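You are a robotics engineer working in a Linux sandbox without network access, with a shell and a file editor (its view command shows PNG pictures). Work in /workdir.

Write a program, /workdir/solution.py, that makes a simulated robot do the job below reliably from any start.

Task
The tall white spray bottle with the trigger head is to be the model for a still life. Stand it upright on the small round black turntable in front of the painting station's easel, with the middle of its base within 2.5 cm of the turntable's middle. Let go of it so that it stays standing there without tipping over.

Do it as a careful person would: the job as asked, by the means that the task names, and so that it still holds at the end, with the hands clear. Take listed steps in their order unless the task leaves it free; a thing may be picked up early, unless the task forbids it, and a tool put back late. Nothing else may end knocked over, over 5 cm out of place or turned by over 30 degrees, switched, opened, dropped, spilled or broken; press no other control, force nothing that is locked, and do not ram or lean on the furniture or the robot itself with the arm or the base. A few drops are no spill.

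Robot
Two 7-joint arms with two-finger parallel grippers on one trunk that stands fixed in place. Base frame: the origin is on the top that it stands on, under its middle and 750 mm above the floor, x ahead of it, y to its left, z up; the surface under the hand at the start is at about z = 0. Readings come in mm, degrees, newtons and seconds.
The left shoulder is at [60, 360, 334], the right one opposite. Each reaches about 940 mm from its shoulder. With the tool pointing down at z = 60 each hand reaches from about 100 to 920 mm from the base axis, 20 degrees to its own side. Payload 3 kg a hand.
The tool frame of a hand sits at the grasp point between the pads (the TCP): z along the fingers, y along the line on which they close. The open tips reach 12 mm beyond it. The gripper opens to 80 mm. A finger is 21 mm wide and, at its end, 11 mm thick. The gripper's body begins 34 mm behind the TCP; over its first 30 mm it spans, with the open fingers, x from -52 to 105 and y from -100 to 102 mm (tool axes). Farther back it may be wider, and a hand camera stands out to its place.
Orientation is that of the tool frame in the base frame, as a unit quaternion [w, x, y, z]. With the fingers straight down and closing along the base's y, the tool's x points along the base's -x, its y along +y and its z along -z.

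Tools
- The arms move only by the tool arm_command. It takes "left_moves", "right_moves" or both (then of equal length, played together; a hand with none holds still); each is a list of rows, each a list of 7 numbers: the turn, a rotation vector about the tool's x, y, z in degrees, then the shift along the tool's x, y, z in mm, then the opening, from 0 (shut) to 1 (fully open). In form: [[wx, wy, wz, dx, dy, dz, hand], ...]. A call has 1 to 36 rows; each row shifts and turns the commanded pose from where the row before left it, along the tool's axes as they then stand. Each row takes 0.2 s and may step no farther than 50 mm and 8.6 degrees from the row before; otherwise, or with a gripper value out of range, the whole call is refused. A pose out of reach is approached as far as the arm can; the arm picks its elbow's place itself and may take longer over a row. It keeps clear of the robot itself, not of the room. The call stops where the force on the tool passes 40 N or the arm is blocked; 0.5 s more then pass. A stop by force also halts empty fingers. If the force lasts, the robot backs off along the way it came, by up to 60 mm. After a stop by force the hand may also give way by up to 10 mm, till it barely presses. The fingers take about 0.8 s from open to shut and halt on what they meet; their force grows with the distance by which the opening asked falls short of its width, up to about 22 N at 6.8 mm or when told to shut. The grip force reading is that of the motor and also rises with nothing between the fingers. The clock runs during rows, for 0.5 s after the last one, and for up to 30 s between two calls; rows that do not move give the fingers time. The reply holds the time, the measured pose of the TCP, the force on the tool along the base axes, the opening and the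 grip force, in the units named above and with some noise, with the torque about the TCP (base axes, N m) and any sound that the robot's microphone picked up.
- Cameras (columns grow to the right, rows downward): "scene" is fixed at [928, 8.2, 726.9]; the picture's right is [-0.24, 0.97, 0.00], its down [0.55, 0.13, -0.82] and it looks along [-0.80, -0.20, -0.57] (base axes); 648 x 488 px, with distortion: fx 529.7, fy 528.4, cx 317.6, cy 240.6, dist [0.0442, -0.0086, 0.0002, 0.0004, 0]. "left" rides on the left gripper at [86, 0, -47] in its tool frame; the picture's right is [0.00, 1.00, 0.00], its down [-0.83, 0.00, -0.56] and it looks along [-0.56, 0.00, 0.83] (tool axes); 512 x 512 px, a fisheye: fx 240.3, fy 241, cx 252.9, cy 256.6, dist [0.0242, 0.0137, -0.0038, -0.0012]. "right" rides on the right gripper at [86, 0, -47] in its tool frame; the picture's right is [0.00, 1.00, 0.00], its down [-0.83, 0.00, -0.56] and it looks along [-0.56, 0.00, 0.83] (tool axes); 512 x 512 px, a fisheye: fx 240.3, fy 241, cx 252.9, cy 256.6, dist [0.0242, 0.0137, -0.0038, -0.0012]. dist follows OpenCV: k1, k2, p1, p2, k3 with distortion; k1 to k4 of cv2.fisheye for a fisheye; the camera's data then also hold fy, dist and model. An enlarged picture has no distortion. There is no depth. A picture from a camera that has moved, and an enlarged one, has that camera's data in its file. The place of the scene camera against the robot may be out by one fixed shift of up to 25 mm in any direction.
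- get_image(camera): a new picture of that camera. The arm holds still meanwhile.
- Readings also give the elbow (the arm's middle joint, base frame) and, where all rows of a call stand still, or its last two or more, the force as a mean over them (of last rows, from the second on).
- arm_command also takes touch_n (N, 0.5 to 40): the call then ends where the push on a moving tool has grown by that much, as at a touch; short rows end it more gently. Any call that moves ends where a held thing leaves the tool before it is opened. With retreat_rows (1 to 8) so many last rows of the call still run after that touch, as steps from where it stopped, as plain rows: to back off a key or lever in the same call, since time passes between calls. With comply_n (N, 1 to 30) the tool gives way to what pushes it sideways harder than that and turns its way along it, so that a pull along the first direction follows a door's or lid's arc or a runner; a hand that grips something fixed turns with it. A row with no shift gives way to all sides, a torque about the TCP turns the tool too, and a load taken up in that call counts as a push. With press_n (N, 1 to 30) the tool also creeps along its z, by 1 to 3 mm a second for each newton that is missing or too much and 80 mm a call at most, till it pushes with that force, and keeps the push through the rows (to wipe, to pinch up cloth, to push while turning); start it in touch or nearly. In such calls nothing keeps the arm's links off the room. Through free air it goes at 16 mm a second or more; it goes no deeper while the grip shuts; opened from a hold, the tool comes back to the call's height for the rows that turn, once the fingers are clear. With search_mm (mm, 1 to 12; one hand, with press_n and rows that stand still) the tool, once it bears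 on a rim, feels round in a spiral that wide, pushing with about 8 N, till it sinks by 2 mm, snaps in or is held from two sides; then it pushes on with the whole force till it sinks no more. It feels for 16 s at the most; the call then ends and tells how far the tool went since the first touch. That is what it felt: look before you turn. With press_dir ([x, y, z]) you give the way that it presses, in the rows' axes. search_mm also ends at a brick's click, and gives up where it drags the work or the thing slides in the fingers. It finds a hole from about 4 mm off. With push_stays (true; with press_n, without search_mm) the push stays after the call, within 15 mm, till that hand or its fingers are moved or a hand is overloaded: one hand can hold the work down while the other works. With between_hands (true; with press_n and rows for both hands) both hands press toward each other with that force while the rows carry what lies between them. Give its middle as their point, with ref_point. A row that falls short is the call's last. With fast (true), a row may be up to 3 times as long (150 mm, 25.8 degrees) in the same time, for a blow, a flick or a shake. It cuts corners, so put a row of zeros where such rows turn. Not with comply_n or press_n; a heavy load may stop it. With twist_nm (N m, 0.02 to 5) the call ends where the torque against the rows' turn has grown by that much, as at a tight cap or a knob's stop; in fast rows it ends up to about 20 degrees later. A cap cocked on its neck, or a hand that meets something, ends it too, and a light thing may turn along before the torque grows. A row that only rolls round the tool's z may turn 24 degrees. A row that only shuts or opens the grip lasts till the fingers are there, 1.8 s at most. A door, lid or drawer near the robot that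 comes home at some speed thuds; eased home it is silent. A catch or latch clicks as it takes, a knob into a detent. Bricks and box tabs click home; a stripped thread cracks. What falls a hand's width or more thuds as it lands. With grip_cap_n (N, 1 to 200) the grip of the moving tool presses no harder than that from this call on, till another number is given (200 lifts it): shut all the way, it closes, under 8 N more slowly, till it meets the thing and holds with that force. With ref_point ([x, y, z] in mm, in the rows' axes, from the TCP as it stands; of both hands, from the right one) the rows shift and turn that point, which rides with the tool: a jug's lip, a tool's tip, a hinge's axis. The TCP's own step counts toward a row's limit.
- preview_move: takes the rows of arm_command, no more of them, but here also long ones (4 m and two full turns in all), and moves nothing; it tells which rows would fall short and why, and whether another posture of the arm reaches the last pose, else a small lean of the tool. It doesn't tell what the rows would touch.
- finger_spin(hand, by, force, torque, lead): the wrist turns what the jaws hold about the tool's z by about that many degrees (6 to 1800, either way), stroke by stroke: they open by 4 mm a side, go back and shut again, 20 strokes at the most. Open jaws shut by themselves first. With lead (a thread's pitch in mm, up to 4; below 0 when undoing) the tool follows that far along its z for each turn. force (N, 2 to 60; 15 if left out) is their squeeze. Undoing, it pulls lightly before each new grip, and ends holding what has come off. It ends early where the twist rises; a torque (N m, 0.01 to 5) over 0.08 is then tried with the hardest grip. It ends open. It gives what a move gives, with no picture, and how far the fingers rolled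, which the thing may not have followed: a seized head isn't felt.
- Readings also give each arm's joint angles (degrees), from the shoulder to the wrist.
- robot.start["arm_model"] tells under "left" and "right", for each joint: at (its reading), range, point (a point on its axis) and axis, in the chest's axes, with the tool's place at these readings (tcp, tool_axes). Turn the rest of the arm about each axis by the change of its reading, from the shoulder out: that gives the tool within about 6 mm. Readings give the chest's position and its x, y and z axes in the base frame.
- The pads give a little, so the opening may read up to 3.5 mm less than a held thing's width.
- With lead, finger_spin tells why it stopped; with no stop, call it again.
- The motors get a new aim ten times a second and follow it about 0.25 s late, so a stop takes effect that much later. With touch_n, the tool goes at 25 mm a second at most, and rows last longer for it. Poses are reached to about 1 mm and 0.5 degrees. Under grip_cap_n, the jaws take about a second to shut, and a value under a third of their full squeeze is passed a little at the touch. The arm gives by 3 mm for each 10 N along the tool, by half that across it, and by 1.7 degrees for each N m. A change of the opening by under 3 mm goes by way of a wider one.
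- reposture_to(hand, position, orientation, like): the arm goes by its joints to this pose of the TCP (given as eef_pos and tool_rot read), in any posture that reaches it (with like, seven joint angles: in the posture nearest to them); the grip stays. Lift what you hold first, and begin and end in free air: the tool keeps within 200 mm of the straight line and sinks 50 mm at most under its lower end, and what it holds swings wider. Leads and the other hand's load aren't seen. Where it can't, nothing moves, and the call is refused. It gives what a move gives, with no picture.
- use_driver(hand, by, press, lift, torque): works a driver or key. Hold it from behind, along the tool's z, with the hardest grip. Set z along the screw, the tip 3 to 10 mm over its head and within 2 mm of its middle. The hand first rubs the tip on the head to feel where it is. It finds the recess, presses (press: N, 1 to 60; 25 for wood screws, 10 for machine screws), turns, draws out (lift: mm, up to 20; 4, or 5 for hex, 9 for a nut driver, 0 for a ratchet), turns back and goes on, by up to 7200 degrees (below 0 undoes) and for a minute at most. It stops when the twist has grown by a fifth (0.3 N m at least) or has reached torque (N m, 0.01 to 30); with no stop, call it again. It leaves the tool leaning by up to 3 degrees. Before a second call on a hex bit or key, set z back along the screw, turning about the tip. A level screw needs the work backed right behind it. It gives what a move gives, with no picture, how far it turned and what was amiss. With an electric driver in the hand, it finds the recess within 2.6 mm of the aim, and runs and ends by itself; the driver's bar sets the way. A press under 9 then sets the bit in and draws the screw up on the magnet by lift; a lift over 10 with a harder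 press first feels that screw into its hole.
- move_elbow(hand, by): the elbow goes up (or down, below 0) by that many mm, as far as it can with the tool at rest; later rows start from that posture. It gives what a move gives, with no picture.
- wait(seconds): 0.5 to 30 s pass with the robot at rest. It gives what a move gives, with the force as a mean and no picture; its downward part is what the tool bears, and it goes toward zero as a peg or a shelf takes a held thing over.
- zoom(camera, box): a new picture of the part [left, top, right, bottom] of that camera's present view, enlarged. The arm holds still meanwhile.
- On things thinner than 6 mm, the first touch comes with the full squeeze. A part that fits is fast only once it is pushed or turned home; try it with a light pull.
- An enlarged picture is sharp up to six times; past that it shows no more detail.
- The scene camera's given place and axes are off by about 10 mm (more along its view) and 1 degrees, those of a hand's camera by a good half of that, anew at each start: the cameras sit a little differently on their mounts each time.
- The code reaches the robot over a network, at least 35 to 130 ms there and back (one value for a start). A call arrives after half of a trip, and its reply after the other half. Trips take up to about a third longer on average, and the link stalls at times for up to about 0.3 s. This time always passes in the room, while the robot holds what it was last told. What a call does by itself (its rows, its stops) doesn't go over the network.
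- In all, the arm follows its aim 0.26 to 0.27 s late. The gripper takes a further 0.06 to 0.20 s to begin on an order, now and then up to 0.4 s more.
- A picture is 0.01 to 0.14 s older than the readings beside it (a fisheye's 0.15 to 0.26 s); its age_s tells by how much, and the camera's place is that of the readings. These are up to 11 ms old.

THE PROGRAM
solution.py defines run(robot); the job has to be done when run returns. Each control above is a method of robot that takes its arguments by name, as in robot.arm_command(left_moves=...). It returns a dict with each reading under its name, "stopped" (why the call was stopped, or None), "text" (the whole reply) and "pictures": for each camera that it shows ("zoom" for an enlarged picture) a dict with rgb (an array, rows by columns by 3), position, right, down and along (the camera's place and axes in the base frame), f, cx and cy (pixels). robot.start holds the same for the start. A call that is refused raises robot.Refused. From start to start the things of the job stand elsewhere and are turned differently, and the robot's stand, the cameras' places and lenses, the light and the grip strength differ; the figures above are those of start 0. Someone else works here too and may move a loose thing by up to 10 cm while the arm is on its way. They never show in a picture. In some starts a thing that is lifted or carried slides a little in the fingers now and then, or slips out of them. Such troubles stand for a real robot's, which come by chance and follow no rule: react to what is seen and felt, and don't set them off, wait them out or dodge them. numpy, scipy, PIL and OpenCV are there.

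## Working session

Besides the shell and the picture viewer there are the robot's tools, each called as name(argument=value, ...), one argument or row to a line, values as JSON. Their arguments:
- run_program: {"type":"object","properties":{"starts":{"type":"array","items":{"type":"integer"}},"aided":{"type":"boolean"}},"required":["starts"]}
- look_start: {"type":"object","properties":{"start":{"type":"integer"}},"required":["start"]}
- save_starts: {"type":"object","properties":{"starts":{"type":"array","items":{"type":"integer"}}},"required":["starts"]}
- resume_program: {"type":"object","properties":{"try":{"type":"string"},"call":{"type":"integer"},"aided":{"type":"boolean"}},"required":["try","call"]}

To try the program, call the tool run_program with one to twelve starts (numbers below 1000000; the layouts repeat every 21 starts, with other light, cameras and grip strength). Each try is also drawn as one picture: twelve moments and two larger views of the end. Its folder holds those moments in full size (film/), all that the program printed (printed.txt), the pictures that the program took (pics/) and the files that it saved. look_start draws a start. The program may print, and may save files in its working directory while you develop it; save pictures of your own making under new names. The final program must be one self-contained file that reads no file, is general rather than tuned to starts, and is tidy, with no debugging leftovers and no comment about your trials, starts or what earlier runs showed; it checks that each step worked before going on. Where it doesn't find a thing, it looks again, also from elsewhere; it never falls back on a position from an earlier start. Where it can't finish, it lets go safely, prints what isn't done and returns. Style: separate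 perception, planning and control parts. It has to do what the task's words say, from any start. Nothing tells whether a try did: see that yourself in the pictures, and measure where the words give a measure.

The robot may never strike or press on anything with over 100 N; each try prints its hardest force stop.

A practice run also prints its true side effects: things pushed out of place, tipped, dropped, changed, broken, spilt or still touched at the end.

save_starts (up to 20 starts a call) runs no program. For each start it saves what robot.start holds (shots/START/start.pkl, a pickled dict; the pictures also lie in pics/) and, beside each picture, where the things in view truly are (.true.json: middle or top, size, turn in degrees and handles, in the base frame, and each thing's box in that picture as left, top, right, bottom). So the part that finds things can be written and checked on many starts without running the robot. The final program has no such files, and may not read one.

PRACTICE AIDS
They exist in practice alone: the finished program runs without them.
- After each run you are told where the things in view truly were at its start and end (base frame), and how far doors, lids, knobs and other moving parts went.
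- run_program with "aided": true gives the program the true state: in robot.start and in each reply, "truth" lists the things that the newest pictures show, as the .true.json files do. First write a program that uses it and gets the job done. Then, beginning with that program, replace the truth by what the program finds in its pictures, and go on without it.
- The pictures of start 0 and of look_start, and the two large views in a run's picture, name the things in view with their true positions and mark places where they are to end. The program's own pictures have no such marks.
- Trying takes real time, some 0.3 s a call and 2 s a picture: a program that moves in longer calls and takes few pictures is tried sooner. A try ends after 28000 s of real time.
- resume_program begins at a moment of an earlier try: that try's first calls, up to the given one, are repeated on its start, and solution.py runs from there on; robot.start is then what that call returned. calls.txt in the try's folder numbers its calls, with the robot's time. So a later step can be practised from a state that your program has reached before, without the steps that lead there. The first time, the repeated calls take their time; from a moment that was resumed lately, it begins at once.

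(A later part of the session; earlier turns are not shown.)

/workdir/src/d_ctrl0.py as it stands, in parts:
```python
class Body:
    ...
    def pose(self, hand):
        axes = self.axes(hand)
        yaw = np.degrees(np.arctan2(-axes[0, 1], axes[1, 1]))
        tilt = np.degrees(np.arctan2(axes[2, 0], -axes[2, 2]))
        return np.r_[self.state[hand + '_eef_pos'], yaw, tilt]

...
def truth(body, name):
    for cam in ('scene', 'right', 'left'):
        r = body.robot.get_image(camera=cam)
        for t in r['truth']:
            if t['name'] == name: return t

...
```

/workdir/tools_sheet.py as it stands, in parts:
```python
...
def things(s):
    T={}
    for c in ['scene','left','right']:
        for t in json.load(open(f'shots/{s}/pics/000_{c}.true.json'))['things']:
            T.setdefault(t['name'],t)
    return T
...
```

```bash
cd /workdir; cat src/d_ctrl0.py; cat camlib.py; cat calib0.py; cat test_plan.py; cat tools_sheet.py
```

```text
class Body:
    def __init__(self, robot):
        self.robot = robot
        self.state = robot.start
        self.arms = {hand: Arm(robot.start, hand) for hand in HANDS}
        self.opening = {hand: 1.0 for hand in HANDS}
        self.log = []

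    def axes(self, hand):
        w, x, y, z = self.state[hand + '_tool_rot']
        return Rotation.from_quat([x, y, z, w]).as_matrix()

    def pose(self, hand):
        axes = self.axes(hand)
        yaw = np.degrees(np.arctan2(-axes[0, 1], axes[1, 1]))
        tilt = np.degrees(np.arctan2(axes[2, 0], -axes[2, 2]))
        return np.r_[self.state[hand + '_eef_pos'], yaw, tilt]

    def planner(self, hand, station):
        other = HANDS[hand == 'left']
        balls = self.arms[other].balls(np.array([self.state[other + '_joint angles']]))[0]
        return Planner(self.arms[hand], self.state[hand + '_joint angles'], self.pose(hand), balls, station)

    def rows(self, hand, poses):
        position, axes = np.array(self.state[hand + '_eef_pos']), self.axes(hand)
        rows = []
        for pose in poses:
            goal = tool_axes(pose)
            turn = Rotation.from_matrix(axes.T @ goal).as_rotvec(degrees=True)
            rows.append([*map(float, turn), *map(float, (pose[:3] - position) @ axes), self.opening[hand]])
            position, axes = pose[:3], goal
        return rows

    def move(self, hand, way, step=40, **options):
        way = np.array(way, float)
        poses = []
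        for a, b in zip(way, way[1:]):
            length = max(np.linalg.norm((b - a)[:3]), 5.5 * np.linalg.norm((b - a)[3:]))
            if length < 0.2: continue
            n = int(np.ceil(length / step)) + 1
            s = np.cumsum(np.r_[0.5, np.ones(n - 2), 0.5])
            poses += list(a + (s / s[-1])[:, None] * (b - a))
        poses += [way[-1]] * 2
        rows = self.rows(hand, poses)
        for i in range(0, len(rows), 36):
            pv = self.robot.preview_move(**{hand + '_moves': rows[i:i + 36]})['text']
            if 'every row' not in pv: print('PREVIEW', pv)
            self.state = self.robot.arm_command(**{hand + '_moves': rows[i:i + 36]}, **options)
            s = self.state
            print(s['clock'], hand, self.pose(hand).round(1), s[hand + '_joint angles'], s[hand + '_force'], s[hand + '_grip_width'], s[hand+'_gripper_force'], s['stopped'], s.get('sound'), [l for l in s['text'].split('\n') if 'ound' in l or 'hear' in l])
            if s['stopped']: return False
        return True

def truth(body, name):
    for cam in ('scene', 'right', 'left'):
        r = body.robot.get_image(camera=cam)
        for t in r['truth']:
            if t['name'] == name: return t

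def true_bottle(body):
    b = truth(body, 'spray bottle'); print('   TRUE', b['centre'], b['yaw'], b['tilt'], b['foot_top_z'])
    h = b['yaw'] + 180
    return Bottle.standing(np.r_[b['centre'][:2], b['foot_top_z'][0]] - 3 * heading_vector(h), h), b['tilt']

def run(robot):
    np.set_printoptions(suppress=True, linewidth=200)
    body = Body(robot)
    for h in HANDS:
        p = body.pose(h)
        body.move(h, [p, np.r_[p[:2], 520, 0, 0]])
    for h in sorted(HANDS, key=lambda h: -SIDE[h] * body.pose(h)[1], reverse=False):
        body.move(h, [body.pose(h), [400, 260 * SIDE[h], 520, 0, 40]])
    bottle, _ = true_bottle(body)
    station = Station(np.array(truth(body, 'turntable')['top']), truth(body, 'painting station')['yaw'] + 90)
    hand = 'right' if bottle.base[1] < 60 else 'left'
    if bottle.base[0] > 200 and -340 < bottle.base[1] < -200: hand = 'left'
    other = HANDS[hand == 'left']
    body.move(other, [body.pose(other), [420, 540 * SIDE[other], 480, -80 * SIDE[other], 0]])
    for attempt in range(5):
        found = body.planner(hand, station).fetch(bottle)
        if not found: print('NO PLAN'); return
        _, grip, route, _ = found[0]; print(grip)
        body.move(hand, route.poses)
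        new, lean = true_bottle(body)
        if np.linalg.norm(new.base - bottle.base) > 3: bottle = new; print('MOVED'); continue
        p = body.pose(hand); g = raised(route.poses[-1], -HOVER); g[3] = p[3] + wrapped(g[3] - p[3])
        body.move(hand, [p, g], 20)
        new, lean = true_bottle(body)
        if np.linalg.norm(new.base - bottle.base) > 3: bottle = new; print('MOVED LATE'); continue
        body.opening[hand] = 0.0
        body.state = robot.arm_command(**{hand + '_moves': [[0] * 6 + [0.0]]})
        load = held_as(bottle, body.pose(hand))
        pl = body.planner(hand, station)
        route = pl.carry(pl.here, load)[0]
        ok = body.move(hand, route.poses, 20)
        bottle, lean = true_bottle(body)
        if ok:
            p = body.pose(hand)
            body.move(hand, [p, raised(p, -60)], 5, touch_n=6)
        else:
            print(body.state['text'])
            body.state = robot.wait(seconds=1.5)
        body.opening[hand] = 1.0
        body.state = robot.arm_command(**{hand + '_moves': [[0] * 6 + [1.0]]})
        p = body.pose(hand)
        body.move(hand, [p, raised(p, 70)], 20)
        bottle, lean = true_bottle(body)
        if ok or lean > 10: return
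import numpy as np, cv2, pickle, json
from PIL import Image
def project(p, X):
    X=np.atleast_2d(np.asarray(X,float))-np.asarray(p['position'])
    R=np.array([p['right'],p['down'],p['along']])
    c=X@R.T
    fy=p.get('fy',p['f'])
    if p.get('model')=='fisheye':
        r=np.hypot(c[:,0],c[:,1]); th=np.arctan2(r,c[:,2]); k=p['dist']
        td=th*(1+k[0]*th**2+k[1]*th**4+k[2]*th**6+k[3]*th**8)
        x=c[:,0]/np.maximum(r,1e-9)*td; y=c[:,1]/np.maximum(r,1e-9)*td
    else:
        x=c[:,0]/c[:,2]; y=c[:,1]/c[:,2]
        if p.get('model')=='radial':
            k=p['dist']; r2=x*x+y*y; s=1+k[0]*r2+k[1]*r2**2+k[4]*r2**3
            x,y=x*s+2*k[2]*x*y+k[3]*(r2+2*x*x), y*s+k[2]*(r2+2*y*y)+2*k[3]*x*y
    return np.stack([p['f']*x+p['cx'],fy*y+p['cy']],1)
def load(s): return pickle.load(open(f'shots/{s}/start.pkl','rb'))
def poly(im,uv,col,k=1,closed=False):
    cv2.polylines(im,[np.round((uv+.5)*k-.5).astype(np.int32)],closed,col,1,cv2.LINE_AA)
def circle(c,r,n=40):
    a=np.linspace(0,2*np.pi,n); return np.stack([c[0]+r*np.cos(a),c[1]+r*np.sin(a),c[2]+0*a],1)
def rays(p, uv):
    uv=np.atleast_2d(np.asarray(uv,float)); fy=p.get('fy',p['f'])
    x=(uv[:,0]-p['cx'])/p['f']; y=(uv[:,1]-p['cy'])/fy
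    if p.get('model')=='fisheye':
        td=np.hypot(x,y); th=td.copy(); k=p['dist']
        for _ in range(8): th=td/(1+k[0]*th**2+k[1]*th**4+k[2]*th**6+k[3]*th**8)
        s=np.sin(th)/np.maximum(td,1e-9); c=np.stack([x*s,y*s,np.cos(th)],1)
    else:
        if p.get('model')=='radial':
            k=p['dist']; x0,y0=x,y
            for _ in range(6):
                r2=x*x+y*y; s=1+k[0]*r2+k[1]*r2**2; x,y=x0/s,y0/s
        c=np.stack([x,y,np.ones_like(x)],1); c/=np.linalg.norm(c,axis=1,keepdims=True)
    return c@np.array([p['right'],p['down'],p['along']])
def hit(p,uv,axis,val):
    d=rays(p,uv); o=np.asarray(p['position']); return o+d*((val-o[axis])/d[:,axis])[:,None]
from camlib import *
from scipy.optimize import least_squares
from scipy.ndimage import map_coordinates
from scipy.spatial.transform import Rotation as Rot
np.set_printoptions(precision=2,suppress=True)
def corrected(p,c):
    R=np.array([p['right'],p['down'],p['along']]); q=dict(p)
    q['position']=np.asarray(p['position'])+c[:3]@R
    R2=Rot.from_rotvec(np.radians(c[3:])).as_matrix().T@R
    q['right'],q['down'],q['along']=R2; return q
def edges(p,c,r,span=9):
    g=p['rgb'].astype(float).mean(2); a=np.linspace(0,2*np.pi,120,endpoint=False); s=np.linspace(-span,span,61)
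    X=np.array(c)+ (r+s[None,:,None])*np.stack([np.cos(a),np.sin(a),0*a],1)[:,None]
    uv=project(p,X.reshape(-1,3)).reshape(120,61,2); v=map_coordinates(g,[uv[...,1],uv[...,0]],order=1,cval=np.nan)
    out=[]
    for i in range(120):
        if np.isnan(v[i]).any(): continue
        lo,hi=v[i,:8].mean(),v[i,-8:].mean()
        if hi<2*lo or hi-lo<50: continue
        k=np.argmax(v[i]>(lo+hi)/2); f=((lo+hi)/2-v[i,k-1])/(v[i,k]-v[i,k-1]); out.append(uv[i,k-1]+f*(uv[i,k]-uv[i,k-1]))
    return np.array(out)
def fit(P,c0,free=True):
    x=np.r_[c0,65,np.zeros(6),3,0]
    for it,span in enumerate([14,7,6]):
        E=[edges(corrected(p,x[4:10]),x[:3],x[3],span) for p in P]
        def res(x):
            o=[]
            for p,e in zip(P,E):
                q=corrected(p,x[4:10]); a=np.linalg.norm(hit(q,e,2,x[2])[:,:2]-x[:2],axis=1); b=np.linalg.norm(hit(q,e,2,x[2]-x[10])[:,:2]-x[:2],axis=1)
                o.append((np.minimum(a,b)-x[3])*p['f']/np.linalg.norm(q['position']-x[:3])-x[11])
            return np.concatenate(o+[x[4:7]/5*.3,x[7:10]/.6*.3])
        r=least_squares(res,x,loss='soft_l1',f_scale=.3); x=r.x
    print(x,np.median(abs(r.fun)),[len(e) for e in E]); return x
if __name__=='__main__':
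    log=pickle.load(open('runs/005_start0/log.pkl','rb'))
    Z=[r['pictures']['zoom'] for r in log[1:] if 'zoom' in r['pictures']]
    F=[r['pictures']['right'] for r in log[1:] if 'right' in r['pictures']]
    x=fit(Z[:6],[225,109,65]); fit(F[:6],[225,109,65]); fit(F[:3],[225,109,65]);x2=fit(Z[:6]+F[:6],[225,109,65])
    np.save('tmp/c5.npy',x2)
    log=pickle.load(open('runs/004_start1/log.pkl','rb'))
    F=[r['pictures']['left'] for r in log[1:] if 'left' in r['pictures']]
    x=fit([F[i] for i in (0,2,3,4,5,6,7)],[436,-82,65]); np.save('tmp/c4.npy',x)
import sys,time
exec(open('src/a_head.py').read()+open('src/c_plan.py').read())
from camlib import load
from tools_sheet import things
np.set_printoptions(precision=0,suppress=True,linewidth=200)
def planner(st,h,station,q,p,qo):
    o='left' if h=='right' else 'right'
    return Planner(Arm(st,h),q,p,Arm(st,o).balls(np.array([qo]))[0],station)
for s in map(int,sys.argv[1:]):
    st=load(s); T=things(s); b=T['spray bottle']; hd=b['yaw']+180
    bottle=Bottle.standing(np.r_[b['centre'][:2],0]-3*heading_vector(hd),hd)
    station=Station(np.array(T['turntable']['top']),T['painting station']['yaw']+90)
    park={};sur={}
    for h in HANDS:
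        pl=Planner(Arm(st,h),st[h+'_joint angles'],np.r_[st[h+'_eef_pos'],0,0],np.array([[0,0,5000.,1]]),None)
        r=pl.extend([pl.here],[[np.r_[st[h+'_eef_pos'][:2],520,0,0],[400,230*SIDE[h],520,0,40]]])[0]; sur[h]=r
        park[h]=pl.extend([r],[[[420,540*SIDE[h],480,-80*SIDE[h],0]]])[0]
    for h in HANDS:
        o='left' if h=='right' else 'right'; t=time.time()
        f=planner(st,h,station,sur[h].joints,sur[h].poses[-1],park[o].joints).fetch(bottle)
        print(s,b['centre'][:2],h,round(time.time()-t,1),[(round(x[0]),x[1].turn,x[1].tilt,round(x[3].berth)) for x in f])
import pickle, json, numpy as np, cv2
from PIL import Image
def things(s):
    T={}
    for c in ['scene','left','right']:
        for t in json.load(open(f'shots/{s}/pics/000_{c}.true.json'))['things']:
            T.setdefault(t['name'],t)
    return T
if __name__=='__main__':
    for s in range(40):
        d=pickle.load(open(f'shots/{s}/start.pkl','rb')); T=things(s)
        b=T.get('spray bottle',{}); t=T.get('turntable',{}); p=T.get('painting station',{}); tr=T.get('spray bottle trigger',{})
        print(s,'B',b.get('centre'),b.get('size'),b.get('yaw'),'trig',tr.get('centre'),'TT',t.get('top'),t.get('size'),'PS',p.get('centre'),p.get('yaw'),'L',d['left_eef_pos'],'R',d['right_eef_pos'],d['chest position'], d['pictures']['scene']['position'])
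    for k in range(0,21,6):
        ims=[]
        for s in range(k,k+6):
            d=pickle.load(open(f'shots/{s}/start.pkl','rb'))
            im=d['pictures']['scene']['rgb'].copy()
            cv2.putText(im,str(s),(10,30),0,1,(255,0,0),2)
            ims.append(im)
        Image.fromarray(np.vstack([np.hstack(ims[:3]),np.hstack(ims[3:])])).save(f'tmp/sheet{k}.png')
```

```bash
cd /workdir; python - <<'E'
s=open('src/d_ctrl0.py').read()
s=s.replace("truth(body, 'painting station')['yaw'] + 90","truth(body, 'canvas panel')['yaw'] + 90")
s=s.replace("""            print(s['clock'], hand, self.pose(hand).round(1), s[hand + '_joint angles'], s[hand + '_force'], s[hand + '_grip_width'], s[hand+'_gripper_force'], s['stopped'], s.get('sound'), [l for l in s['text'].split('\\n') if 'ound' in l or 'hear' in l])""",
"""            print(s['clock'], hand[0], self.pose(hand).round(0), s[hand + '_force'], s[hand + '_torque'], s[hand + '_grip_width'], s['stopped'] or '', [l for l in s['text'].split('\\n') if 'sound' in l or 'hear' in l] or '')""")
open('src/d_ctrl0.py','w').write(s)
E
cat src/a_head.py src/c_plan.py src/d_ctrl0.py > solution.py; cat runs/007_start5/printed.txt | tail -20; python -c "
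from tools_sheet import things
import json
T=things(5)
for k,v in T.items(): print(k,v)
" | head -40
```

```text
2.0 left [435.7 482.9 519.3  -0.    0. ] [-12.3, -28.6, -4.3, 119.6, -2.0, 89.0, -16.1] [1.5, 0.1, -0.6] 80.0 0.0 None None []
3.9 right [483.1  31.9 520.1  -0.    0. ] [37.3, 4.1, 5.8, 85.7, -0.4, 90.2, 43.1] [0.9, 0.0, 0.4] 80.0 0.1 None None []
6.5 left [400.2 259.3 521.4  -0.1  39.9] [-3.8, -9.7, 13.3, 100.3, 9.8, 128.4, 11.8] [0.5, -0.8, 0.7] 80.0 0.0 None None []
9.4 right [ 400.9 -259.4  520.6   -0.2   40.1] [21.9, -9.4, -9.8, 100.5, 8.3, 127.8, 15.8] [1.3, 0.7, -0.1] 80.0 0.1 None None []
   TRUE [214.0, 130.0, 135.0] -90.0 0 [0.0, 270.0]
Traceback (most recent call last):
  File "solution.py", line 385, in run
    station = Station(np.array(truth(body, 'turntable')['top']), truth(body, 'painting station')['yaw'] + 90)
                                                                 ~~~~~~~~~~~~~~~~~~~~~~~~~~~~~~~^^^^^^^
TypeError: 'NoneType' object is not subscriptable
spray bottle {'name': 'spray bottle', 'centre': [214.0, 130.0, 135.0], 'size': [111.0, 58.0, 270.0], 'yaw': -90.0, 'tilt': 0, 'foot_top_z': [0.0, 270.0], 'box': [436, 259, 496, 438]}
turntable {'name': 'turntable', 'top': [436.0, 168.0, 65.0], 'size': [88.0, 88.0], 'yaw': -90.0}
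canvas panel {'name': 'canvas panel', 'centre': [627.0, 121.0, 220.0], 'size': [229.0, 305.0, 4.0], 'yaw': -105.0, 'tilt': 75, 'foot_top_z': [72.0, 368.0], 'box': [151, 110, 286, 347]}
spray bottle trigger {'name': 'spray bottle trigger', 'centre': [214.0, 167.0, 225.0], 'handles': [[214.0, 174.0, 220.0]], 'moves': 'turns', 'axis': [-1.0, 0.0, 0.0], 'pivot': [214.0, 163.0, 248.0], 'now': -0.0, 'shut_open': [0.0, 20.0], 'box': [462, 302, 479, 331]}
painting station {'name': 'painting station', 'centre': [544.0, 92.0, 182.0], 'size': [376.0, 448.0, 364.0], 'yaw': -105.0, 'tilt': 0, 'foot_top_z': [0.0, 365.0], 'box': [102, 113, 421, 472]}
black turntable {'name': 'black turntable', 'centre': [436.0, 168.0, 63.0], 'moves': 'turns', 'axis': [0.0, 0.0, 1.0], 'pivot': [436.0, 168.0, 60.0], 'now': -0.0, 'shut_open': [0.0, 360.0], 'box': [272, 328, 355, 387]}
rinse glass {'name': 'rinse glass', 'centre': [385.0, -24.0, 29.0], 'size': [50.0, 49.0, 58.0], 'yaw': -105.0, 'tilt': 0, 'foot_top_z': [0.0, 58.0], 'box': [373, 288, 402, 328]}
```

run_program(
  starts=[1,3,5,7,8,9,12,16],
  aided=true,
)

```text
start 1: the program ran to its end; ended at 105 s after 59 calls; force stops 0; side effects: none; picture: runs/008_start1/film.png
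truly, at the start (base frame, mm): spray bottle middle [13.0, -149.0, 135.0], turned -90.0 degrees; turntable top [436.0, -82.0, 65.0], turned -90.0 degrees; canvas panel middle [627.0, -129.0, 220.0], turned -105.0 degrees; black selector knob middle [694.0, -239.0, 320.0], turned to 160.0 degrees (shut 0.0, open 280.0); painting station middle [544.0, -158.0, 182.0], turned -105.0 degrees; white jog knob middle [655.0, -225.0, 118.0], turned to -0.0 degrees (shut -90.0, open 90.0); black turntable middle [436.0, -82.0, 63.0], turned to -0.0 degrees (shut 0.0, open 360.0); rinse glass middle [385.0, -274.0, 29.0], turned -105.0 degrees; paint brush middle [577.0, -377.0, 3.0], turned 18.0 degrees
truly, at the end (base frame, mm): spray bottle middle [434.0, -79.0, 200.0], turned 3.0 degrees; turntable top [436.0, -82.0, 65.0], turned -90.0 degrees; spray bottle trigger middle [397.0, -81.0, 290.0], turned to -0.0 degrees (shut 0.0, open 20.0); canvas panel middle [627.0, -129.0, 220.0], turned -105.0 degrees; black turntable middle [436.0, -82.0, 63.0], turned to -0.1 degrees (shut 0.0, open 360.0); painting station middle [544.0, -158.0, 182.0], turned -105.0 degrees; rinse glass middle [385.0, -274.0, 29.0], turned -105.0 degrees
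truly, parts that move: black selector knob turns from 0 (shut) to 280 (open) degrees: 160 at the start, 160 to 160 on the way, 160 at the end; white jog knob turns from -90 (shut) to 90 (open) degrees: -0 at the start, -0 to -0 on the way, 0 at the end; black turntable turns from 0 (shut) to 360 (open) degrees: -0 at the start, -0.1 to -0 on the way, -0.1 at the end; spray bottle trigger turns from 0 (shut) to 20 (open) degrees: -0 at the start, -0 to -0 on the way, -0 at the end
-0.02, -0.02, 0.0] 79.5  
   TRUE [14.0, -147.0, 135.0] -91.0 0 [0.0, 270.0]
Grip(turn=0, tilt=24, point=array([  4.,   0., 258.]))
51.8 r [  15. -145.  323.   89.   24.] [-0.3, 0.6, 0.0] [0.03, 0.0, -0.02] 79.5  
   TRUE [14.0, -147.0, 135.0] -91.0 0 [0.0, 270.0]
54.1 r [  14. -147.  255.   89.   24.] [-0.5, -0.2, -0.2] [-0.01, 0.0, -0.02] 79.5  
   TRUE [14.0, -147.0, 135.0] -91.0 0 [0.0, 270.0]
63.0 r [ 285. -103.  362.  147.   24.] [0.2, 0.1, 0.1] [0.04, 0.0, -0.02] 0.0 stopped in row 26 (right hand): the held thing left the tool; the commanded pose is now the measured one ['heard: thud']
   TRUE [216.0, -116.0, 135.0] -47.0 0 [0.0, 270.0]
clock: 63.0
left_eef_pos: [420.7, 541.2, 477.6]
left_tool_rot: [-0.002, 0.644, 0.765, 0.0]
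left_force: [0.7, 0.4, 0.1]
left_torque: [0.02, 0.01, 0.03]
left_grip_width: 80.2
left_gripper_force: 0.1
left_joint angles: [30.2, -40.6, -40.5, 123.8, -25.2, 89.6, -82.6]
left_elbow: [-51.4, 484.7, 616.6]
right_eef_pos: [285.4, -103.0, 361.6]
right_tool_rot: [0.061, 0.939, -0.274, 0.2]
right_force: [0.2, 0.1, 0.1]
right_torque: [0.04, 0.0, -0.02]
right_grip_width: 0.0
right_gripper_force: 30.0
right_joint angles: [70.4, -38.9, -8.1, 151.0, -30.4, 73.4, -72.8]
right_elbow: [26.0, -489.8, 629.4]
right joints allow a turn about the tool's z of: [250.0, -170.0]
chest position: [0.0, -0.2, 334.1]
chest axes: [[1.0, 0.0, 0.0], [0.0, 1.0, 0.0], [0.0, 0.0, 1.0]]
heard: thud
stopped in row 26 (right hand): the held thing left the tool; the commanded pose is now the measured one
69.2 r [ 285. -103.  431.  147.   24.] [-0.3, 0.1, -0.2] [0.0, 0.01, 0.01] 80.2  
   TRUE [216.0, -116.0, 135.0] -47.0 0 [0.0, 270.0]
Grip(turn=0, tilt=14, point=array([  2.,   0., 256.]))
87.8 r [ 215. -117.  321.  133.   14.] [-0.1, -0.5, -0.3] [0.01, 0.0, 0.01] 80.2  
   TRUE [216.0, -116.0, 135.0] -47.0 0 [0.0, 270.0]
90.1 r [ 219. -117.  257.  133.   14.] [-0.2, -1.3, 0.2] [0.01, -0.04, 0.01] 80.2  
   TRUE [216.0, -116.0, 135.0] -47.0 0 [0.0, 270.0]
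98.9 r [ 435.  -80.  362. -177.   14.] [0.0, -0.2, -7.5] [-0.03, 0.03, 0.01] 23.7  
   TRUE [433.0, -80.0, 231.0] 3.0 0 [96.0, 366.0]
101.5 r [ 435.  -79.  331. -177.   14.] [-0.6, 0.2, -6.2] [0.0, -0.01, -0.05] 23.7 stopped in row 9 (right hand): the force on the tool changed by as much as was asked; the commanded pose now lies on the row's line, as far along as the tool got 
105.1 r [ 436.  -80.  400. -177.   14.] [-0.8, 0.8, -0.7] [0.02, 0.04, -0.02] 80.1  
   TRUE [434.0, -79.0, 200.0] 3.0 0 [65.0, 335.0]

start 3: the program ran to its end; ended at 65 s after 43 calls; force stops 0; side effects: sprayer tipped; picture: runs/008_start3/film.png
truly, at the start (base frame, mm): spray bottle middle [35.0, 143.0, 135.0], turned -90.0 degrees; turntable top [436.0, 218.0, 65.0], turned -90.0 degrees; canvas panel middle [627.0, 171.0, 220.0], turned -105.0 degrees; painting station middle [544.0, 142.0, 182.0], turned -105.0 degrees; black turntable middle [436.0, 218.0, 63.0], turned to -0.0 degrees (shut 0.0, open 360.0); rinse glass middle [385.0, 26.0, 29.0], turned -105.0 degrees; paint brush middle [577.0, -77.0, 3.0], turned 18.0 degrees; spray bottle trigger middle [35.0, 180.0, 225.0], turned to -0.0 degrees (shut 0.0, open 20.0)
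truly, at the end (base frame, mm): spray bottle middle [208.0, 217.0, 28.0], turned -45.0 degrees; turntable top [436.0, 218.0, 65.0], turned -90.0 degrees
truly, parts that move: black turntable turns from 0 (shut) to 360 (open) degrees: -0 at the start, -0 to -0 on the way, -0 at the end; spray bottle trigger turns from 0 (shut) to 20 (open) degrees: -0 at the start, -0 to -0 on the way, -0 at the end
3, 140.1, 349.8]
left_tool_rot: [-0.182, 0.684, 0.683, 0.18]
left_force: [-0.5, -0.1, 0.9]
left_torque: [0.02, 0.02, -0.01]
left_grip_width: 0.0
left_gripper_force: 18.6
left_joint angles: [96.7, -40.4, -1.8, 150.5, 1.7, 99.4, 5.3]
left_elbow: [78.9, 500.7, 626.3]
right_eef_pos: [420.7, -538.4, 479.5]
right_tool_rot: [-0.002, -0.644, 0.765, 0.0]
right_force: [0.3, -0.8, 0.5]
right_torque: [-0.03, -0.02, 0.0]
right_grip_width: 80.1
right_gripper_force: 0.0
right_joint angles: [28.3, -39.5, -39.0, 123.8, -23.8, 89.2, -83.4]
right_elbow: [-48.6, -478.1, 619.3]
left joints allow a turn about the tool's z of: [260.0, -140.0]
chest position: [0.1, -0.1, 334.0]
chest axes: [[1.0, 0.0, 0.0], [0.0, 1.0, 0.0], [0.0, 0.0, 1.0]]
stopped in row 8 (left hand): the held thing left the tool; the commanded pose is now the measured one
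41.1 l [ 33. 140. 420. -90.  30.] [-0.1, -0.4, 0.1] [-0.04, -0.06, -0.01] 80.0  
   TRUE [32.0, 143.0, 135.0] -90.0 0 [0.0, 270.0]
Grip(turn=180, tilt=30, point=array([  0.,   0., 254.]))
51.0 l [ 33. 141. 320. -90.  30.] [0.2, -0.2, 0.8] [0.03, 0.02, -0.01] 80.0  
   TRUE [32.0, 143.0, 135.0] -90.0 0 [0.0, 270.0]
53.2 l [ 32. 139. 252. -90.  30.] [-0.3, -0.2, 0.0] [-0.02, 0.04, -0.02] 80.0  
   TRUE [32.0, 143.0, 135.0] -90.0 0 [0.0, 270.0]
58.9 l [ 75. 149. 358. -95.  30.] [-0.8, 0.4, -0.7] [-0.03, 0.02, -0.02] 0.2 stopped in row 12 (left hand): the held thing left the tool; the commanded pose is now the measured one 
   TRUE [210.0, 215.0, 29.0] -45.0 91 [-9.0, 68.0]
clock: 58.9
left_eef_pos: [74.7, 148.6, 358.5]
left_tool_rot: [-0.177, 0.714, 0.65, 0.19]
left_force: [-0.8, 0.4, -0.7]
left_torque: [-0.03, 0.02, -0.02]
left_grip_width: 0.2
left_gripper_force: 20.0
left_joint angles: [95.4, -42.5, -5.3, 150.5, -4.9, 102.1, -2.6]
left_elbow: [82.7, 515.1, 621.3]
right_eef_pos: [420.7, -538.3, 479.5]
right_tool_rot: [-0.002, -0.644, 0.765, 0.0]
right_force: [-0.3, -0.5, 0.5]
right_torque: [0.03, 0.03, 0.02]
right_grip_width: 80.1
right_gripper_force: 0.1
right_joint angles: [28.3, -39.5, -39.0, 123.8, -23.8, 89.2, -83.4]
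right_elbow: [-48.6, -478.1, 619.3]
left joints allow a turn about the tool's z of: [260.0, -150.0]
chest position: [0.1, -0.1, 334.0]
chest axes: [[1.0, 0.0, 0.0], [0.0, 1.0, 0.0], [0.0, 0.0, 1.0]]
stopped in row 12 (left hand): the held thing left the tool; the commanded pose is now the measured one
64.6 l [ 76. 148. 428. -95.  30.] [0.0, -0.7, 0.3] [0.0, 0.02, 0.02] 79.8  
   TRUE [208.0, 217.0, 28.0] -45.0 91 [-5.0, 60.0]

start 5: the program ran to its end; ended at 47 s after 29 calls; force stops 0; side effects: none; picture: runs/008_start5/film.png
truly, at the start (base frame, mm): spray bottle middle [214.0, 130.0, 135.0], turned -90.0 degrees; turntable top [436.0, 168.0, 65.0], turned -90.0 degrees; canvas panel middle [627.0, 121.0, 220.0], turned -105.0 degrees; spray bottle trigger middle [214.0, 167.0, 225.0], turned to -0.0 degrees (shut 0.0, open 20.0); painting station middle [544.0, 92.0, 182.0], turned -105.0 degrees; black turntable middle [436.0, 168.0, 63.0], turned to -0.0 degrees (shut 0.0, open 360.0); rinse glass middle [385.0, -24.0, 29.0], turned -105.0 degrees
truly, at the end (base frame, mm): spray bottle middle [438.0, 170.0, 200.0], turned -140.0 degrees; turntable top [436.0, 168.0, 65.0], turned -91.0 degrees; spray bottle trigger middle [466.0, 193.0, 290.0], turned to -0.0 degrees (shut 0.0, open 20.0); canvas panel middle [627.0, 121.0, 220.0], turned -105.0 degrees; black turntable middle [436.0, 168.0, 63.0], turned to -0.6 degrees (shut 0.0, open 360.0); painting station middle [544.0, 92.0, 182.0], turned -105.0 degrees; rinse glass middle [385.0, -24.0, 29.0], turned -105.0 degrees
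truly, parts that move: spray bottle trigger turns from 0 (shut) to 20 (open) degrees: -0 at the start, -0 to -0 on the way, -0 at the end; black turntable turns from 0 (shut) to 360 (open) degrees: -0 at the start, -0.6 to -0 on the way, -0.6 at the end
2.0 l [436. 483. 519.  -0.   0.] [1.5, 0.1, -0.6] [0.0, -0.01, -0.01] 80.0  
3.9 r [483.  32. 520.  -0.   0.] [0.9, 0.0, 0.4] [0.0, 0.03, -0.02] 80.0  
6.5 l [400. 260. 521.  -0.  40.] [0.5, -0.8, 0.7] [-0.01, 0.01, 0.02] 80.0  
9.4 r [ 401. -260.  521.    0.   40.] [1.3, 0.7, -0.1] [-0.03, -0.01, 0.0] 80.0  
   TRUE [214.0, 130.0, 135.0] -90.0 0 [0.0, 270.0]
13.8 r [ 419. -541.  480.   80.    0.] [-0.7, 1.1, 0.1] [-0.01, -0.02, 0.01] 80.0  
Grip(turn=180, tilt=15, point=array([  0.,   0., 254.]))
28.4 l [214. 126. 319. -90.  15.] [-0.2, -0.1, -0.6] [-0.01, 0.0, -0.04] 80.0  
   TRUE [214.0, 130.0, 135.0] -90.0 0 [0.0, 270.0]
30.6 l [214. 126. 255. -90.  15.] [-0.6, -0.3, 0.8] [-0.01, 0.02, 0.0] 80.0  
   TRUE [214.0, 130.0, 135.0] -90.0 0 [0.0, 270.0]
39.6 l [ 436.  167.  360. -140.   15.] [0.2, -0.2, -7.5] [-0.02, 0.01, -0.01] 24.1  
   TRUE [439.0, 169.0, 240.0] -140.0 0 [104.0, 375.0]
42.7 l [ 435.  167.  320. -140.   15.] [-0.2, -0.2, -5.9] [-0.01, -0.06, 0.02] 24.1 stopped in row 11 (left hand): the force on the tool changed by as much as was asked; the commanded pose now lies on the row's line, as far along as the tool got 
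46.5 l [ 435.  167.  390. -140.   15.] [0.6, 0.0, 0.7] [-0.01, -0.02, -0.03] 80.1  
   TRUE [438.0, 170.0, 200.0] -140.0 0 [65.0, 335.0]

start 7: the program ran to its end; ended at 48 s after 29 calls; force stops 0; side effects: none; picture: runs/008_start7/film.png
truly, at the start (base frame, mm): spray bottle middle [108.0, -57.0, 135.0], turned -90.0 degrees; turntable top [436.0, 168.0, 65.0], turned -90.0 degrees; black selector knob middle [694.0, 11.0, 320.0], turned to 160.0 degrees (shut 0.0, open 280.0); white jog knob middle [655.0, 25.0, 118.0], turned to -0.0 degrees (shut -90.0, open 90.0); red start button middle [682.0, 10.0, 111.0], slid to -0.0 (shut 0.0, open 3.0); canvas panel middle [627.0, 121.0, 220.0], turned -105.0 degrees; paint brush middle [577.0, -127.0, 3.0], turned 18.0 degrees; painting station middle [544.0, 92.0, 182.0], turned -105.0 degrees; black turntable middle [436.0, 168.0, 63.0], turned to -0.0 degrees (shut 0.0, open 360.0); rinse glass middle [385.0, -24.0, 29.0], turned -105.0 degrees
truly, at the end (base frame, mm): spray bottle middle [436.0, 170.0, 200.0], turned -115.0 degrees; turntable top [436.0, 168.0, 65.0], turned -90.0 degrees; spray bottle trigger middle [452.0, 204.0, 290.0], turned to -0.0 degrees (shut 0.0, open 20.0); canvas panel middle [627.0, 121.0, 220.0], turned -105.0 degrees; black turntable middle [436.0, 168.0, 63.0], turned to 0.0 degrees (shut 0.0, open 360.0); painting station middle [544.0, 92.0, 182.0], turned -105.0 degrees; rinse glass middle [385.0, -24.0, 29.0], turned -105.0 degrees
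truly, parts that move: black selector knob turns from 0 (shut) to 280 (open) degrees: 160 at the start, 160 to 160 on the way, 160 at the end; white jog knob turns from -90 (shut) to 90 (open) degrees: -0 at the start, -0 to -0 on the way, 0 at the end; red start button slides from 0 (shut) to 3 (open) mm: -0 at the start, -0 to -0 on the way, -0 at the end; black turntable turns from 0 (shut) to 360 (open) degrees: -0 at the start, -0 to -0 on the way, 0 at the end; spray bottle trigger turns from 0 (shut) to 20 (open) degrees: -0 at the start, -0 to -0 on the way, -0 at the end
2.1 l [526. 430. 520.  -0.   0.] [0.6, 0.7, 0.6] [-0.01, 0.0, -0.04] 80.0  
4.3 r [ 622. -143.  520.   -0.    0.] [-0.1, -0.3, 0.0] [0.02, 0.0, 0.06] 80.2  
6.8 l [400. 262. 520.   0.  40.] [-1.3, -0.2, 0.1] [-0.01, -0.02, -0.03] 80.0  
9.5 r [ 401. -259.  520.   -0.   40.] [0.1, -1.1, -0.2] [0.01, -0.02, 0.01] 80.2  
   TRUE [108.0, -57.0, 135.0] -90.0 0 [0.0, 270.0]
13.6 l [421. 538. 479. -80.  -0.] [0.7, -1.1, 0.4] [-0.01, 0.0, 0.01] 80.0  
Grip(turn=0, tilt=0, point=array([  0.,   0., 254.]))
29.3 r [106. -61. 320.  90.   0.] [-0.5, 0.4, -0.1] [0.02, 0.0, 0.02] 80.2  
   TRUE [108.0, -57.0, 135.0] -90.0 0 [0.0, 270.0]
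31.4 r [108. -61. 252.  90.   0.] [0.4, -0.9, -0.2] [0.0, 0.0, 0.02] 80.2  
   TRUE [108.0, -57.0, 135.0] -90.0 0 [0.0, 270.0]
41.4 r [435. 167. 358.  65.   0.] [0.9, 0.2, -6.9] [0.04, -0.04, -0.02] 24.0  
   TRUE [436.0, 170.0, 236.0] -115.0 0 [100.0, 371.0]
44.2 r [435. 168. 322.  65.   0.] [-0.2, -0.6, -5.7] [0.01, -0.04, -0.04] 24.0 stopped in row 10 (right hand): the force on the tool changed by as much as was asked; the commanded pose now lies on the row's line, as far along as the tool got 
47.7 r [434. 168. 392.  65.  -0.] [0.6, 0.9, 0.0] [0.01, 0.03, 0.0] 79.9  
   TRUE [436.0, 170.0, 200.0] -115.0 0 [65.0, 335.0]

start 8: the program ran to its end; ended at 53 s after 29 calls; force stops 0; side effects: none; picture: runs/008_start8/film.png
truly, at the start (base frame, mm): spray bottle middle [144.0, -27.0, 135.0], turned -90.0 degrees; turntable top [436.0, 118.0, 65.0], turned -90.0 degrees; black selector knob middle [694.0, -39.0, 320.0], turned to 160.0 degrees (shut 0.0, open 280.0); canvas panel middle [627.0, 71.0, 220.0], turned -105.0 degrees; painting station middle [544.0, 42.0, 182.0], turned -105.0 degrees; spray bottle trigger middle [144.0, 10.0, 225.0], turned to -0.0 degrees (shut 0.0, open 20.0); rinse glass middle [385.0, -74.0, 29.0], turned -105.0 degrees; black turntable middle [436.0, 118.0, 63.0], turned to -0.0 degrees (shut 0.0, open 360.0); paint brush middle [577.0, -177.0, 3.0], turned 18.0 degrees
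truly, at the end (base frame, mm): spray bottle middle [440.0, 117.0, 200.0], turned -180.0 degrees; turntable top [436.0, 118.0, 65.0], turned -90.0 degrees; spray bottle trigger middle [477.0, 117.0, 290.0], turned to -0.0 degrees (shut 0.0, open 20.0); canvas panel middle [627.0, 71.0, 220.0], turned -105.0 degrees; black turntable middle [436.0, 118.0, 63.0], turned to -0.2 degrees (shut 0.0, open 360.0); painting station middle [544.0, 42.0, 182.0], turned -105.0 degrees; rinse glass middle [385.0, -74.0, 29.0], turned -105.0 degrees
truly, parts that move: black selector knob turns from 0 (shut) to 280 (open) degrees: 160 at the start, 160 to 160 on the way, 160 at the end; spray bottle trigger turns from 0 (shut) to 20 (open) degrees: -0 at the start, -0 to -0 on the way, -0 at the end; black turntable turns from 0 (shut) to 360 (open) degrees: -0 at the start, -0.2 to 0.2 on the way, -0.2 at the end
2.2 l [576. 317. 520.  -0.   0.] [-0.8, 0.9, 0.2] [-0.02, -0.01, 0.0] 80.0  
4.2 r [479. -80. 518.  -0.   0.] [-0.3, 0.2, 0.6] [-0.03, 0.01, 0.02] 80.0  
6.8 l [402. 262. 518.  -0.  40.] [-0.4, 0.1, -0.2] [-0.02, -0.01, 0.0] 80.0  
9.4 r [ 401. -258.  525.   -0.   40.] [0.2, 0.4, 0.2] [-0.02, -0.01, -0.01] 80.0  
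   TRUE [144.0, -27.0, 135.0] -90.0 0 [0.0, 270.0]
13.9 l [417. 539. 480. -80.  -0.] [0.7, -0.9, 0.1] [-0.02, -0.01, 0.03] 80.0  
Grip(turn=0, tilt=0, point=array([  0.,   0., 254.]))
32.0 r [141. -32. 316.  90.   0.] [0.1, 0.3, 0.5] [0.01, -0.01, -0.01] 80.0  
   TRUE [144.0, -27.0, 135.0] -90.0 0 [0.0, 270.0]
34.4 r [146. -31. 253.  90.  -0.] [-0.6, -0.3, 0.4] [0.01, -0.02, -0.01] 80.0  
   TRUE [144.0, -27.0, 135.0] -90.0 0 [0.0, 270.0]
45.8 r [435. 118. 358.   0.  -0.] [-0.4, -0.2, -8.7] [-0.01, 0.01, 0.0] 24.0  
   TRUE [439.0, 118.0, 240.0] -180.0 0 [105.0, 375.0]
48.8 r [436. 118. 318.   0.  -0.] [0.3, -0.1, -5.9] [0.01, 0.0, 0.02] 24.0 stopped in row 10 (right hand): the force on the tool changed by as much as was asked; the commanded pose now lies on the row's line, as far along as the tool got 
52.5 r [432. 119. 390.   0.  -0.] [0.3, 0.6, -0.3] [0.01, 0.02, 0.01] 80.1  
   TRUE [440.0, 117.0, 200.0] -180.0 0 [65.0, 335.0]

start 9: the program ran to its end; ended at 43 s after 29 calls; force stops 0; side effects: none; picture: runs/008_start9/film.png
truly, at the start (base frame, mm): spray bottle middle [57.0, -149.0, 135.0], turned -90.0 degrees; turntable top [436.0, 18.0, 65.0], turned -90.0 degrees; canvas panel middle [627.0, -29.0, 220.0], turned -105.0 degrees; black selector knob middle [694.0, -139.0, 320.0], turned to 160.0 degrees (shut 0.0, open 280.0); black turntable middle [436.0, 18.0, 63.0], turned to -0.0 degrees (shut 0.0, open 360.0); painting station middle [544.0, -58.0, 182.0], turned -105.0 degrees; paint brush middle [577.0, -277.0, 3.0], turned 18.0 degrees; white jog knob middle [655.0, -125.0, 118.0], turned to -0.0 degrees (shut -90.0, open 90.0); red start button middle [682.0, -140.0, 111.0], slid to -0.0 (shut 0.0, open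 3.0); mixing cup middle [600.0, -700.0, 26.0], turned -90.0 degrees; blue lid middle [745.0, -700.0, 59.0], turned -102.0 degrees; rinse glass middle [385.0, -174.0, 29.0], turned -105.0 degrees
truly, at the end (base frame, mm): spray bottle middle [431.0, 20.0, 200.0], turned 0.0 degrees; turntable top [436.0, 18.0, 65.0], turned -88.0 degrees; spray bottle trigger middle [395.0, 20.0, 290.0], turned to -0.0 degrees (shut 0.0, open 20.0); canvas panel middle [627.0, -29.0, 220.0], turned -105.0 degrees; black turntable middle [436.0, 18.0, 63.0], turned to 1.8 degrees (shut 0.0, open 360.0); painting station middle [544.0, -58.0, 182.0], turned -105.0 degrees; rinse glass middle [385.0, -174.0, 29.0], turned -105.0 degrees
truly, parts that move: black selector knob turns from 0 (shut) to 280 (open) degrees: 160 at the start, 160 to 160 on the way, 160 at the end; black turntable turns from 0 (shut) to 360 (open) degrees: -0 at the start, -0 to 1.8 on the way, 1.8 at the end; white jog knob turns from -90 (shut) to 90 (open) degrees: -0 at the start, -0 to -0 on the way, -0 at the end; red start button slides from 0 (shut) to 3 (open) mm: -0 at the start, -0 to -0 on the way, -0 at the end; spray bottle trigger turns from 0 (shut) to 20 (open) degrees: -0 at the start, -0 to -0 on the way, -0 at the end
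1.9 l [480.  64. 520.  -0.   0.] [0.1, -0.5, -0.7] [-0.01, -0.01, 0.01] 80.1  
4.1 r [ 541. -433.  520.   -0.    0.] [-0.5, 0.1, -0.5] [0.0, 0.02, -0.01] 80.3  
6.5 r [ 398. -261.  521.    0.   40.] [-0.5, 0.0, -0.6] [0.01, 0.0, -0.01] 80.3  
9.0 l [402. 263. 521.   0.  40.] [-0.1, -0.4, 0.5] [-0.01, 0.02, -0.01] 80.1  
   TRUE [57.0, -149.0, 135.0] -90.0 0 [0.0, 270.0]
13.0 l [419. 538. 478. -80.   0.] [0.4, -0.5, -1.1] [-0.01, 0.02, -0.01] 80.1  
Grip(turn=0, tilt=24, point=array([  4.,   0., 258.]))
24.2 r [  59. -146.  324.   90.   24.] [1.0, 0.1, -0.2] [0.0, -0.03, 0.02] 80.3  
   TRUE [57.0, -149.0, 135.0] -90.0 0 [0.0, 270.0]
26.3 r [  56. -149.  258.   90.   24.] [-0.3, 0.7, 0.0] [0.01, 0.01, 0.02] 80.3  
   TRUE [57.0, -149.0, 135.0] -90.0 0 [0.0, 270.0]
37.2 r [432.  19. 361. 180.  24.] [-0.7, 0.2, -8.1] [0.0, -0.01, -0.02] 24.0  
   TRUE [431.0, 18.0, 238.0] 0.0 0 [103.0, 373.0]
40.0 r [432.  19. 323. 180.  24.] [0.3, -0.2, -5.3] [0.0, 0.0, -0.01] 24.0 stopped in row 11 (right hand): the force on the tool changed by as much as was asked; the commanded pose now lies on the row's line, as far along as the tool got 
43.4 r [433.  19. 392. 180.  24.] [0.4, -0.4, 0.3] [0.02, -0.02, -0.01] 79.9  
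   TRUE [431.0, 20.0, 200.0] 0.0 0 [65.0, 335.0]

start 12: the program ran to its end; ended at 46 s after 29 calls; force stops 0; side effects: none; picture: runs/008_start12/film.png
truly, at the start (base frame, mm): spray bottle middle [172.0, -138.0, 135.0], turned -90.0 degrees; turntable top [436.0, 118.0, 65.0], turned -90.0 degrees; canvas panel middle [627.0, 71.0, 220.0], turned -105.0 degrees; black selector knob middle [694.0, -39.0, 320.0], turned to 160.0 degrees (shut 0.0, open 280.0); black turntable middle [436.0, 118.0, 63.0], turned to -0.0 degrees (shut 0.0, open 360.0); painting station middle [544.0, 42.0, 182.0], turned -105.0 degrees; white jog knob middle [655.0, -25.0, 118.0], turned to -0.0 degrees (shut -90.0, open 90.0); red start button middle [682.0, -40.0, 111.0], slid to -0.0 (shut 0.0, open 3.0); paint brush middle [577.0, -177.0, 3.0], turned 18.0 degrees; spray bottle trigger middle [172.0, -102.0, 225.0], turned to -0.0 degrees (shut 0.0, open 20.0)
truly, at the end (base frame, mm): spray bottle middle [435.0, 116.0, 200.0], turned 0.0 degrees; turntable top [436.0, 118.0, 65.0], turned -91.0 degrees; spray bottle trigger middle [399.0, 116.0, 290.0], turned to -0.0 degrees (shut 0.0, open 20.0); canvas panel middle [627.0, 71.0, 220.0], turned -105.0 degrees; black turntable middle [436.0, 118.0, 63.0], turned to -0.7 degrees (shut 0.0, open 360.0); painting station middle [544.0, 42.0, 182.0], turned -105.0 degrees; rinse glass middle [385.0, -74.0, 29.0], turned -105.0 degrees
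truly, parts that move: black selector knob turns from 0 (shut) to 280 (open) degrees: 160 at the start, 160 to 160 on the way, 160 at the end; black turntable turns from 0 (shut) to 360 (open) degrees: -0 at the start, -0.7 to -0 on the way, -0.7 at the end; white jog knob turns from -90 (shut) to 90 (open) degrees: -0 at the start, -0 to -0 on the way, 0 at the end; red start button slides from 0 (shut) to 3 (open) mm: -0 at the start, -0 to -0 on the way, -0 at the end; spray bottle trigger turns from 0 (shut) to 20 (open) degrees: -0 at the start, -0 to -0 on the way, -0 at the end
2.3 l [522. 251. 519.  -0.   0.] [-0.1, 0.0, -0.2] [-0.02, -0.01, -0.02] 80.0  
4.5 r [ 541. -288.  521.   -0.    0.] [0.3, -0.8, 0.6] [0.01, -0.02, -0.02] 80.0  
7.0 r [ 400. -260.  519.   -0.   40.] [0.1, 0.3, 0.8] [-0.01, -0.02, -0.01] 80.0  
9.5 l [401. 258. 521.   0.  40.] [-1.1, -0.8, 0.9] [0.01, -0.01, 0.03] 80.0  
   TRUE [172.0, -138.0, 135.0] -90.0 0 [0.0, 270.0]
13.7 l [421. 541. 480. -80.  -0.] [-0.3, 0.6, 0.7] [0.01, 0.01, 0.03] 80.0  
Grip(turn=0, tilt=14, point=array([  2.,   0., 256.]))
25.6 r [ 172. -140.  321.   90.   14.] [-0.5, 0.1, 0.3] [0.01, 0.01, -0.01] 80.0  
   TRUE [172.0, -138.0, 135.0] -90.0 0 [0.0, 270.0]
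27.8 r [ 171. -139.  256.   90.   14.] [-1.1, 0.1, 0.7] [-0.02, -0.03, -0.04] 80.0  
   TRUE [172.0, -138.0, 135.0] -90.0 0 [0.0, 270.0]
39.0 r [ 436.  116.  363. -180.   14.] [-0.5, -0.2, -8.1] [-0.01, -0.02, 0.0] 23.9  
   TRUE [436.0, 117.0, 241.0] 0.0 0 [106.0, 376.0]
42.0 r [ 435.  117.  321. -180.   14.] [-0.4, -1.0, -5.4] [0.02, 0.02, -0.02] 23.9 stopped in row 11 (right hand): the force on the tool changed by as much as was asked; the commanded pose now lies on the row's line, as far along as the tool got 
45.4 r [ 435.  116.  391. -180.   14.] [-0.2, -0.4, -0.8] [0.02, 0.02, 0.02] 79.2  
   TRUE [435.0, 116.0, 200.0] 0.0 0 [65.0, 335.0]

start 16: the program ran to its end; ended at 77 s after 44 calls; force stops 0; side effects: none; picture: runs/008_start16/film.png
truly, at the start (base frame, mm): spray bottle middle [110.0, -88.0, 135.0], turned -90.0 degrees; turntable top [436.0, 118.0, 65.0], turned -90.0 degrees; black selector knob middle [694.0, -39.0, 320.0], turned to 160.0 degrees (shut 0.0, open 280.0); canvas panel middle [627.0, 71.0, 220.0], turned -105.0 degrees; white jog knob middle [655.0, -25.0, 118.0], turned to -0.0 degrees (shut -90.0, open 90.0); red start button middle [682.0, -40.0, 111.0], slid to -0.0 (shut 0.0, open 3.0); paint brush middle [577.0, -177.0, 3.0], turned 18.0 degrees; rinse glass middle [385.0, -74.0, 29.0], turned -105.0 degrees; painting station middle [544.0, 42.0, 182.0], turned -105.0 degrees; black turntable middle [436.0, 118.0, 63.0], turned to -0.0 degrees (shut 0.0, open 360.0); spray bottle trigger middle [110.0, -52.0, 225.0], turned to -0.0 degrees (shut 0.0, open 20.0)
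truly, at the end (base frame, mm): spray bottle middle [433.0, 118.0, 200.0], turned 0.0 degrees; turntable top [436.0, 118.0, 65.0], turned -90.0 degrees; canvas panel middle [627.0, 71.0, 220.0], turned -105.0 degrees; black turntable middle [436.0, 118.0, 63.0], turned to 0.5 degrees (shut 0.0, open 360.0); painting station middle [544.0, 42.0, 182.0], turned -105.0 degrees; rinse glass middle [385.0, -74.0, 29.0], turned -105.0 degrees
truly, parts that move: black selector knob turns from 0 (shut) to 280 (open) degrees: 160 at the start, 160 to 160 on the way, 160 at the end; white jog knob turns from -90 (shut) to 90 (open) degrees: -0 at the start, -0 to -0 on the way, 0 at the end; red start button slides from 0 (shut) to 3 (open) mm: -0 at the start, -0 to -0 on the way, -0 at the end; black turntable turns from 0 (shut) to 360 (open) degrees: -0 at the start, -0 to 0.5 on the way, 0.5 at the end; spray bottle trigger turns from 0 (shut) to 20 (open) degrees: -0 at the start, -0 to -0 on the way, -0 at the end
.0, 135.0] -90.0 0 [0.0, 270.0]
13.7 l [419. 541. 481. -80.  -0.] [-0.6, 0.1, 0.2] [0.02, 0.0, 0.0] 79.6  
Grip(turn=0, tilt=14, point=array([  2.,   0., 256.]))
29.5 r [108. -91. 322.  90.  14.] [0.5, 0.0, 1.3] [0.02, -0.01, -0.02] 80.0  
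   TRUE [110.0, -88.0, 135.0] -90.0 0 [0.0, 270.0]
31.7 r [110. -89. 256.  90.  14.] [-0.4, 0.3, 0.7] [-0.01, 0.0, -0.01] 80.0  
   TRUE [110.0, -88.0, 135.0] -90.0 0 [0.0, 270.0]
38.4 r [152. -61. 361. 102.  14.] [-0.8, -0.7, -0.7] [0.0, 0.01, -0.03] 0.0 stopped in row 13 (right hand): the held thing left the tool; the commanded pose is now the measured one ['heard: thud']
   TRUE [110.0, -86.0, 135.0] -90.0 0 [0.0, 270.0]
clock: 38.4
left_eef_pos: [419.5, 540.9, 480.7]
left_tool_rot: [0.001, 0.642, 0.767, 0.001]
left_force: [0.2, -0.4, -0.6]
left_torque: [0.02, -0.04, 0.01]
left_grip_width: 79.6
left_gripper_force: 0.0
left_joint angles: [13.8, -34.2, -30.2, 124.6, -16.5, 85.7, -90.5]
left_elbow: [-46.1, 430.8, 635.0]
right_eef_pos: [152.0, -60.8, 361.1]
right_tool_rot: [0.079, 0.769, -0.627, 0.096]
right_force: [-0.8, -0.7, -0.7]
right_torque: [0.0, 0.01, -0.03]
right_grip_width: 0.0
right_gripper_force: 28.0
right_joint angles: [49.7, -38.6, 22.8, 145.9, 5.9, 82.5, -36.5]
right_elbow: [-54.5, -442.8, 629.2]
right joints allow a turn about the tool's z of: [190.0, -240.0]
chest position: [0.1, 0.2, 333.9]
chest axes: [[1.0, 0.0001, 0.0], [-0.0001, 1.0, 0.0], [0.0, 0.0, 1.0]]
heard: thud
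stopped in row 13 (right hand): the held thing left the tool; the commanded pose is now the measured one
44.2 r [152. -62. 431. 101.  14.] [-0.9, 0.9, -0.4] [0.0, -0.03, -0.03] 79.8  
   TRUE [110.0, -86.0, 135.0] -90.0 0 [0.0, 270.0]
Grip(turn=0, tilt=14, point=array([  2.,   0., 256.]))
57.6 r [110. -87. 322.  91.  14.] [-0.7, 0.3, 0.6] [-0.03, -0.02, -0.01] 79.8  
   TRUE [110.0, -86.0, 135.0] -90.0 0 [0.0, 270.0]
59.9 r [110. -87. 256.  90.  14.] [-0.5, 0.2, -0.1] [-0.01, 0.01, 0.0] 79.8  
   TRUE [110.0, -86.0, 135.0] -90.0 0 [0.0, 270.0]
71.1 r [436. 117. 360. 180.  14.] [-0.5, 0.5, -8.3] [-0.01, 0.02, 0.05] 23.8  
   TRUE [435.0, 117.0, 239.0] 0.0 0 [104.0, 375.0]
73.9 r [436. 117. 327. 179.  14.] [-0.8, -0.1, -4.8] [-0.03, -0.02, 0.03] 23.8 stopped in row 9 (right hand): the force on the tool changed by as much as was asked; the commanded pose now lies on the row's line, as far along as the tool got 
77.2 r [435. 116. 398. 179.  14.] [0.2, -0.2, -0.7] [-0.02, 0.02, 0.03] 79.9  
   TRUE [433.0, 118.0, 200.0] 0.0 0 [65.0, 335.0]
```

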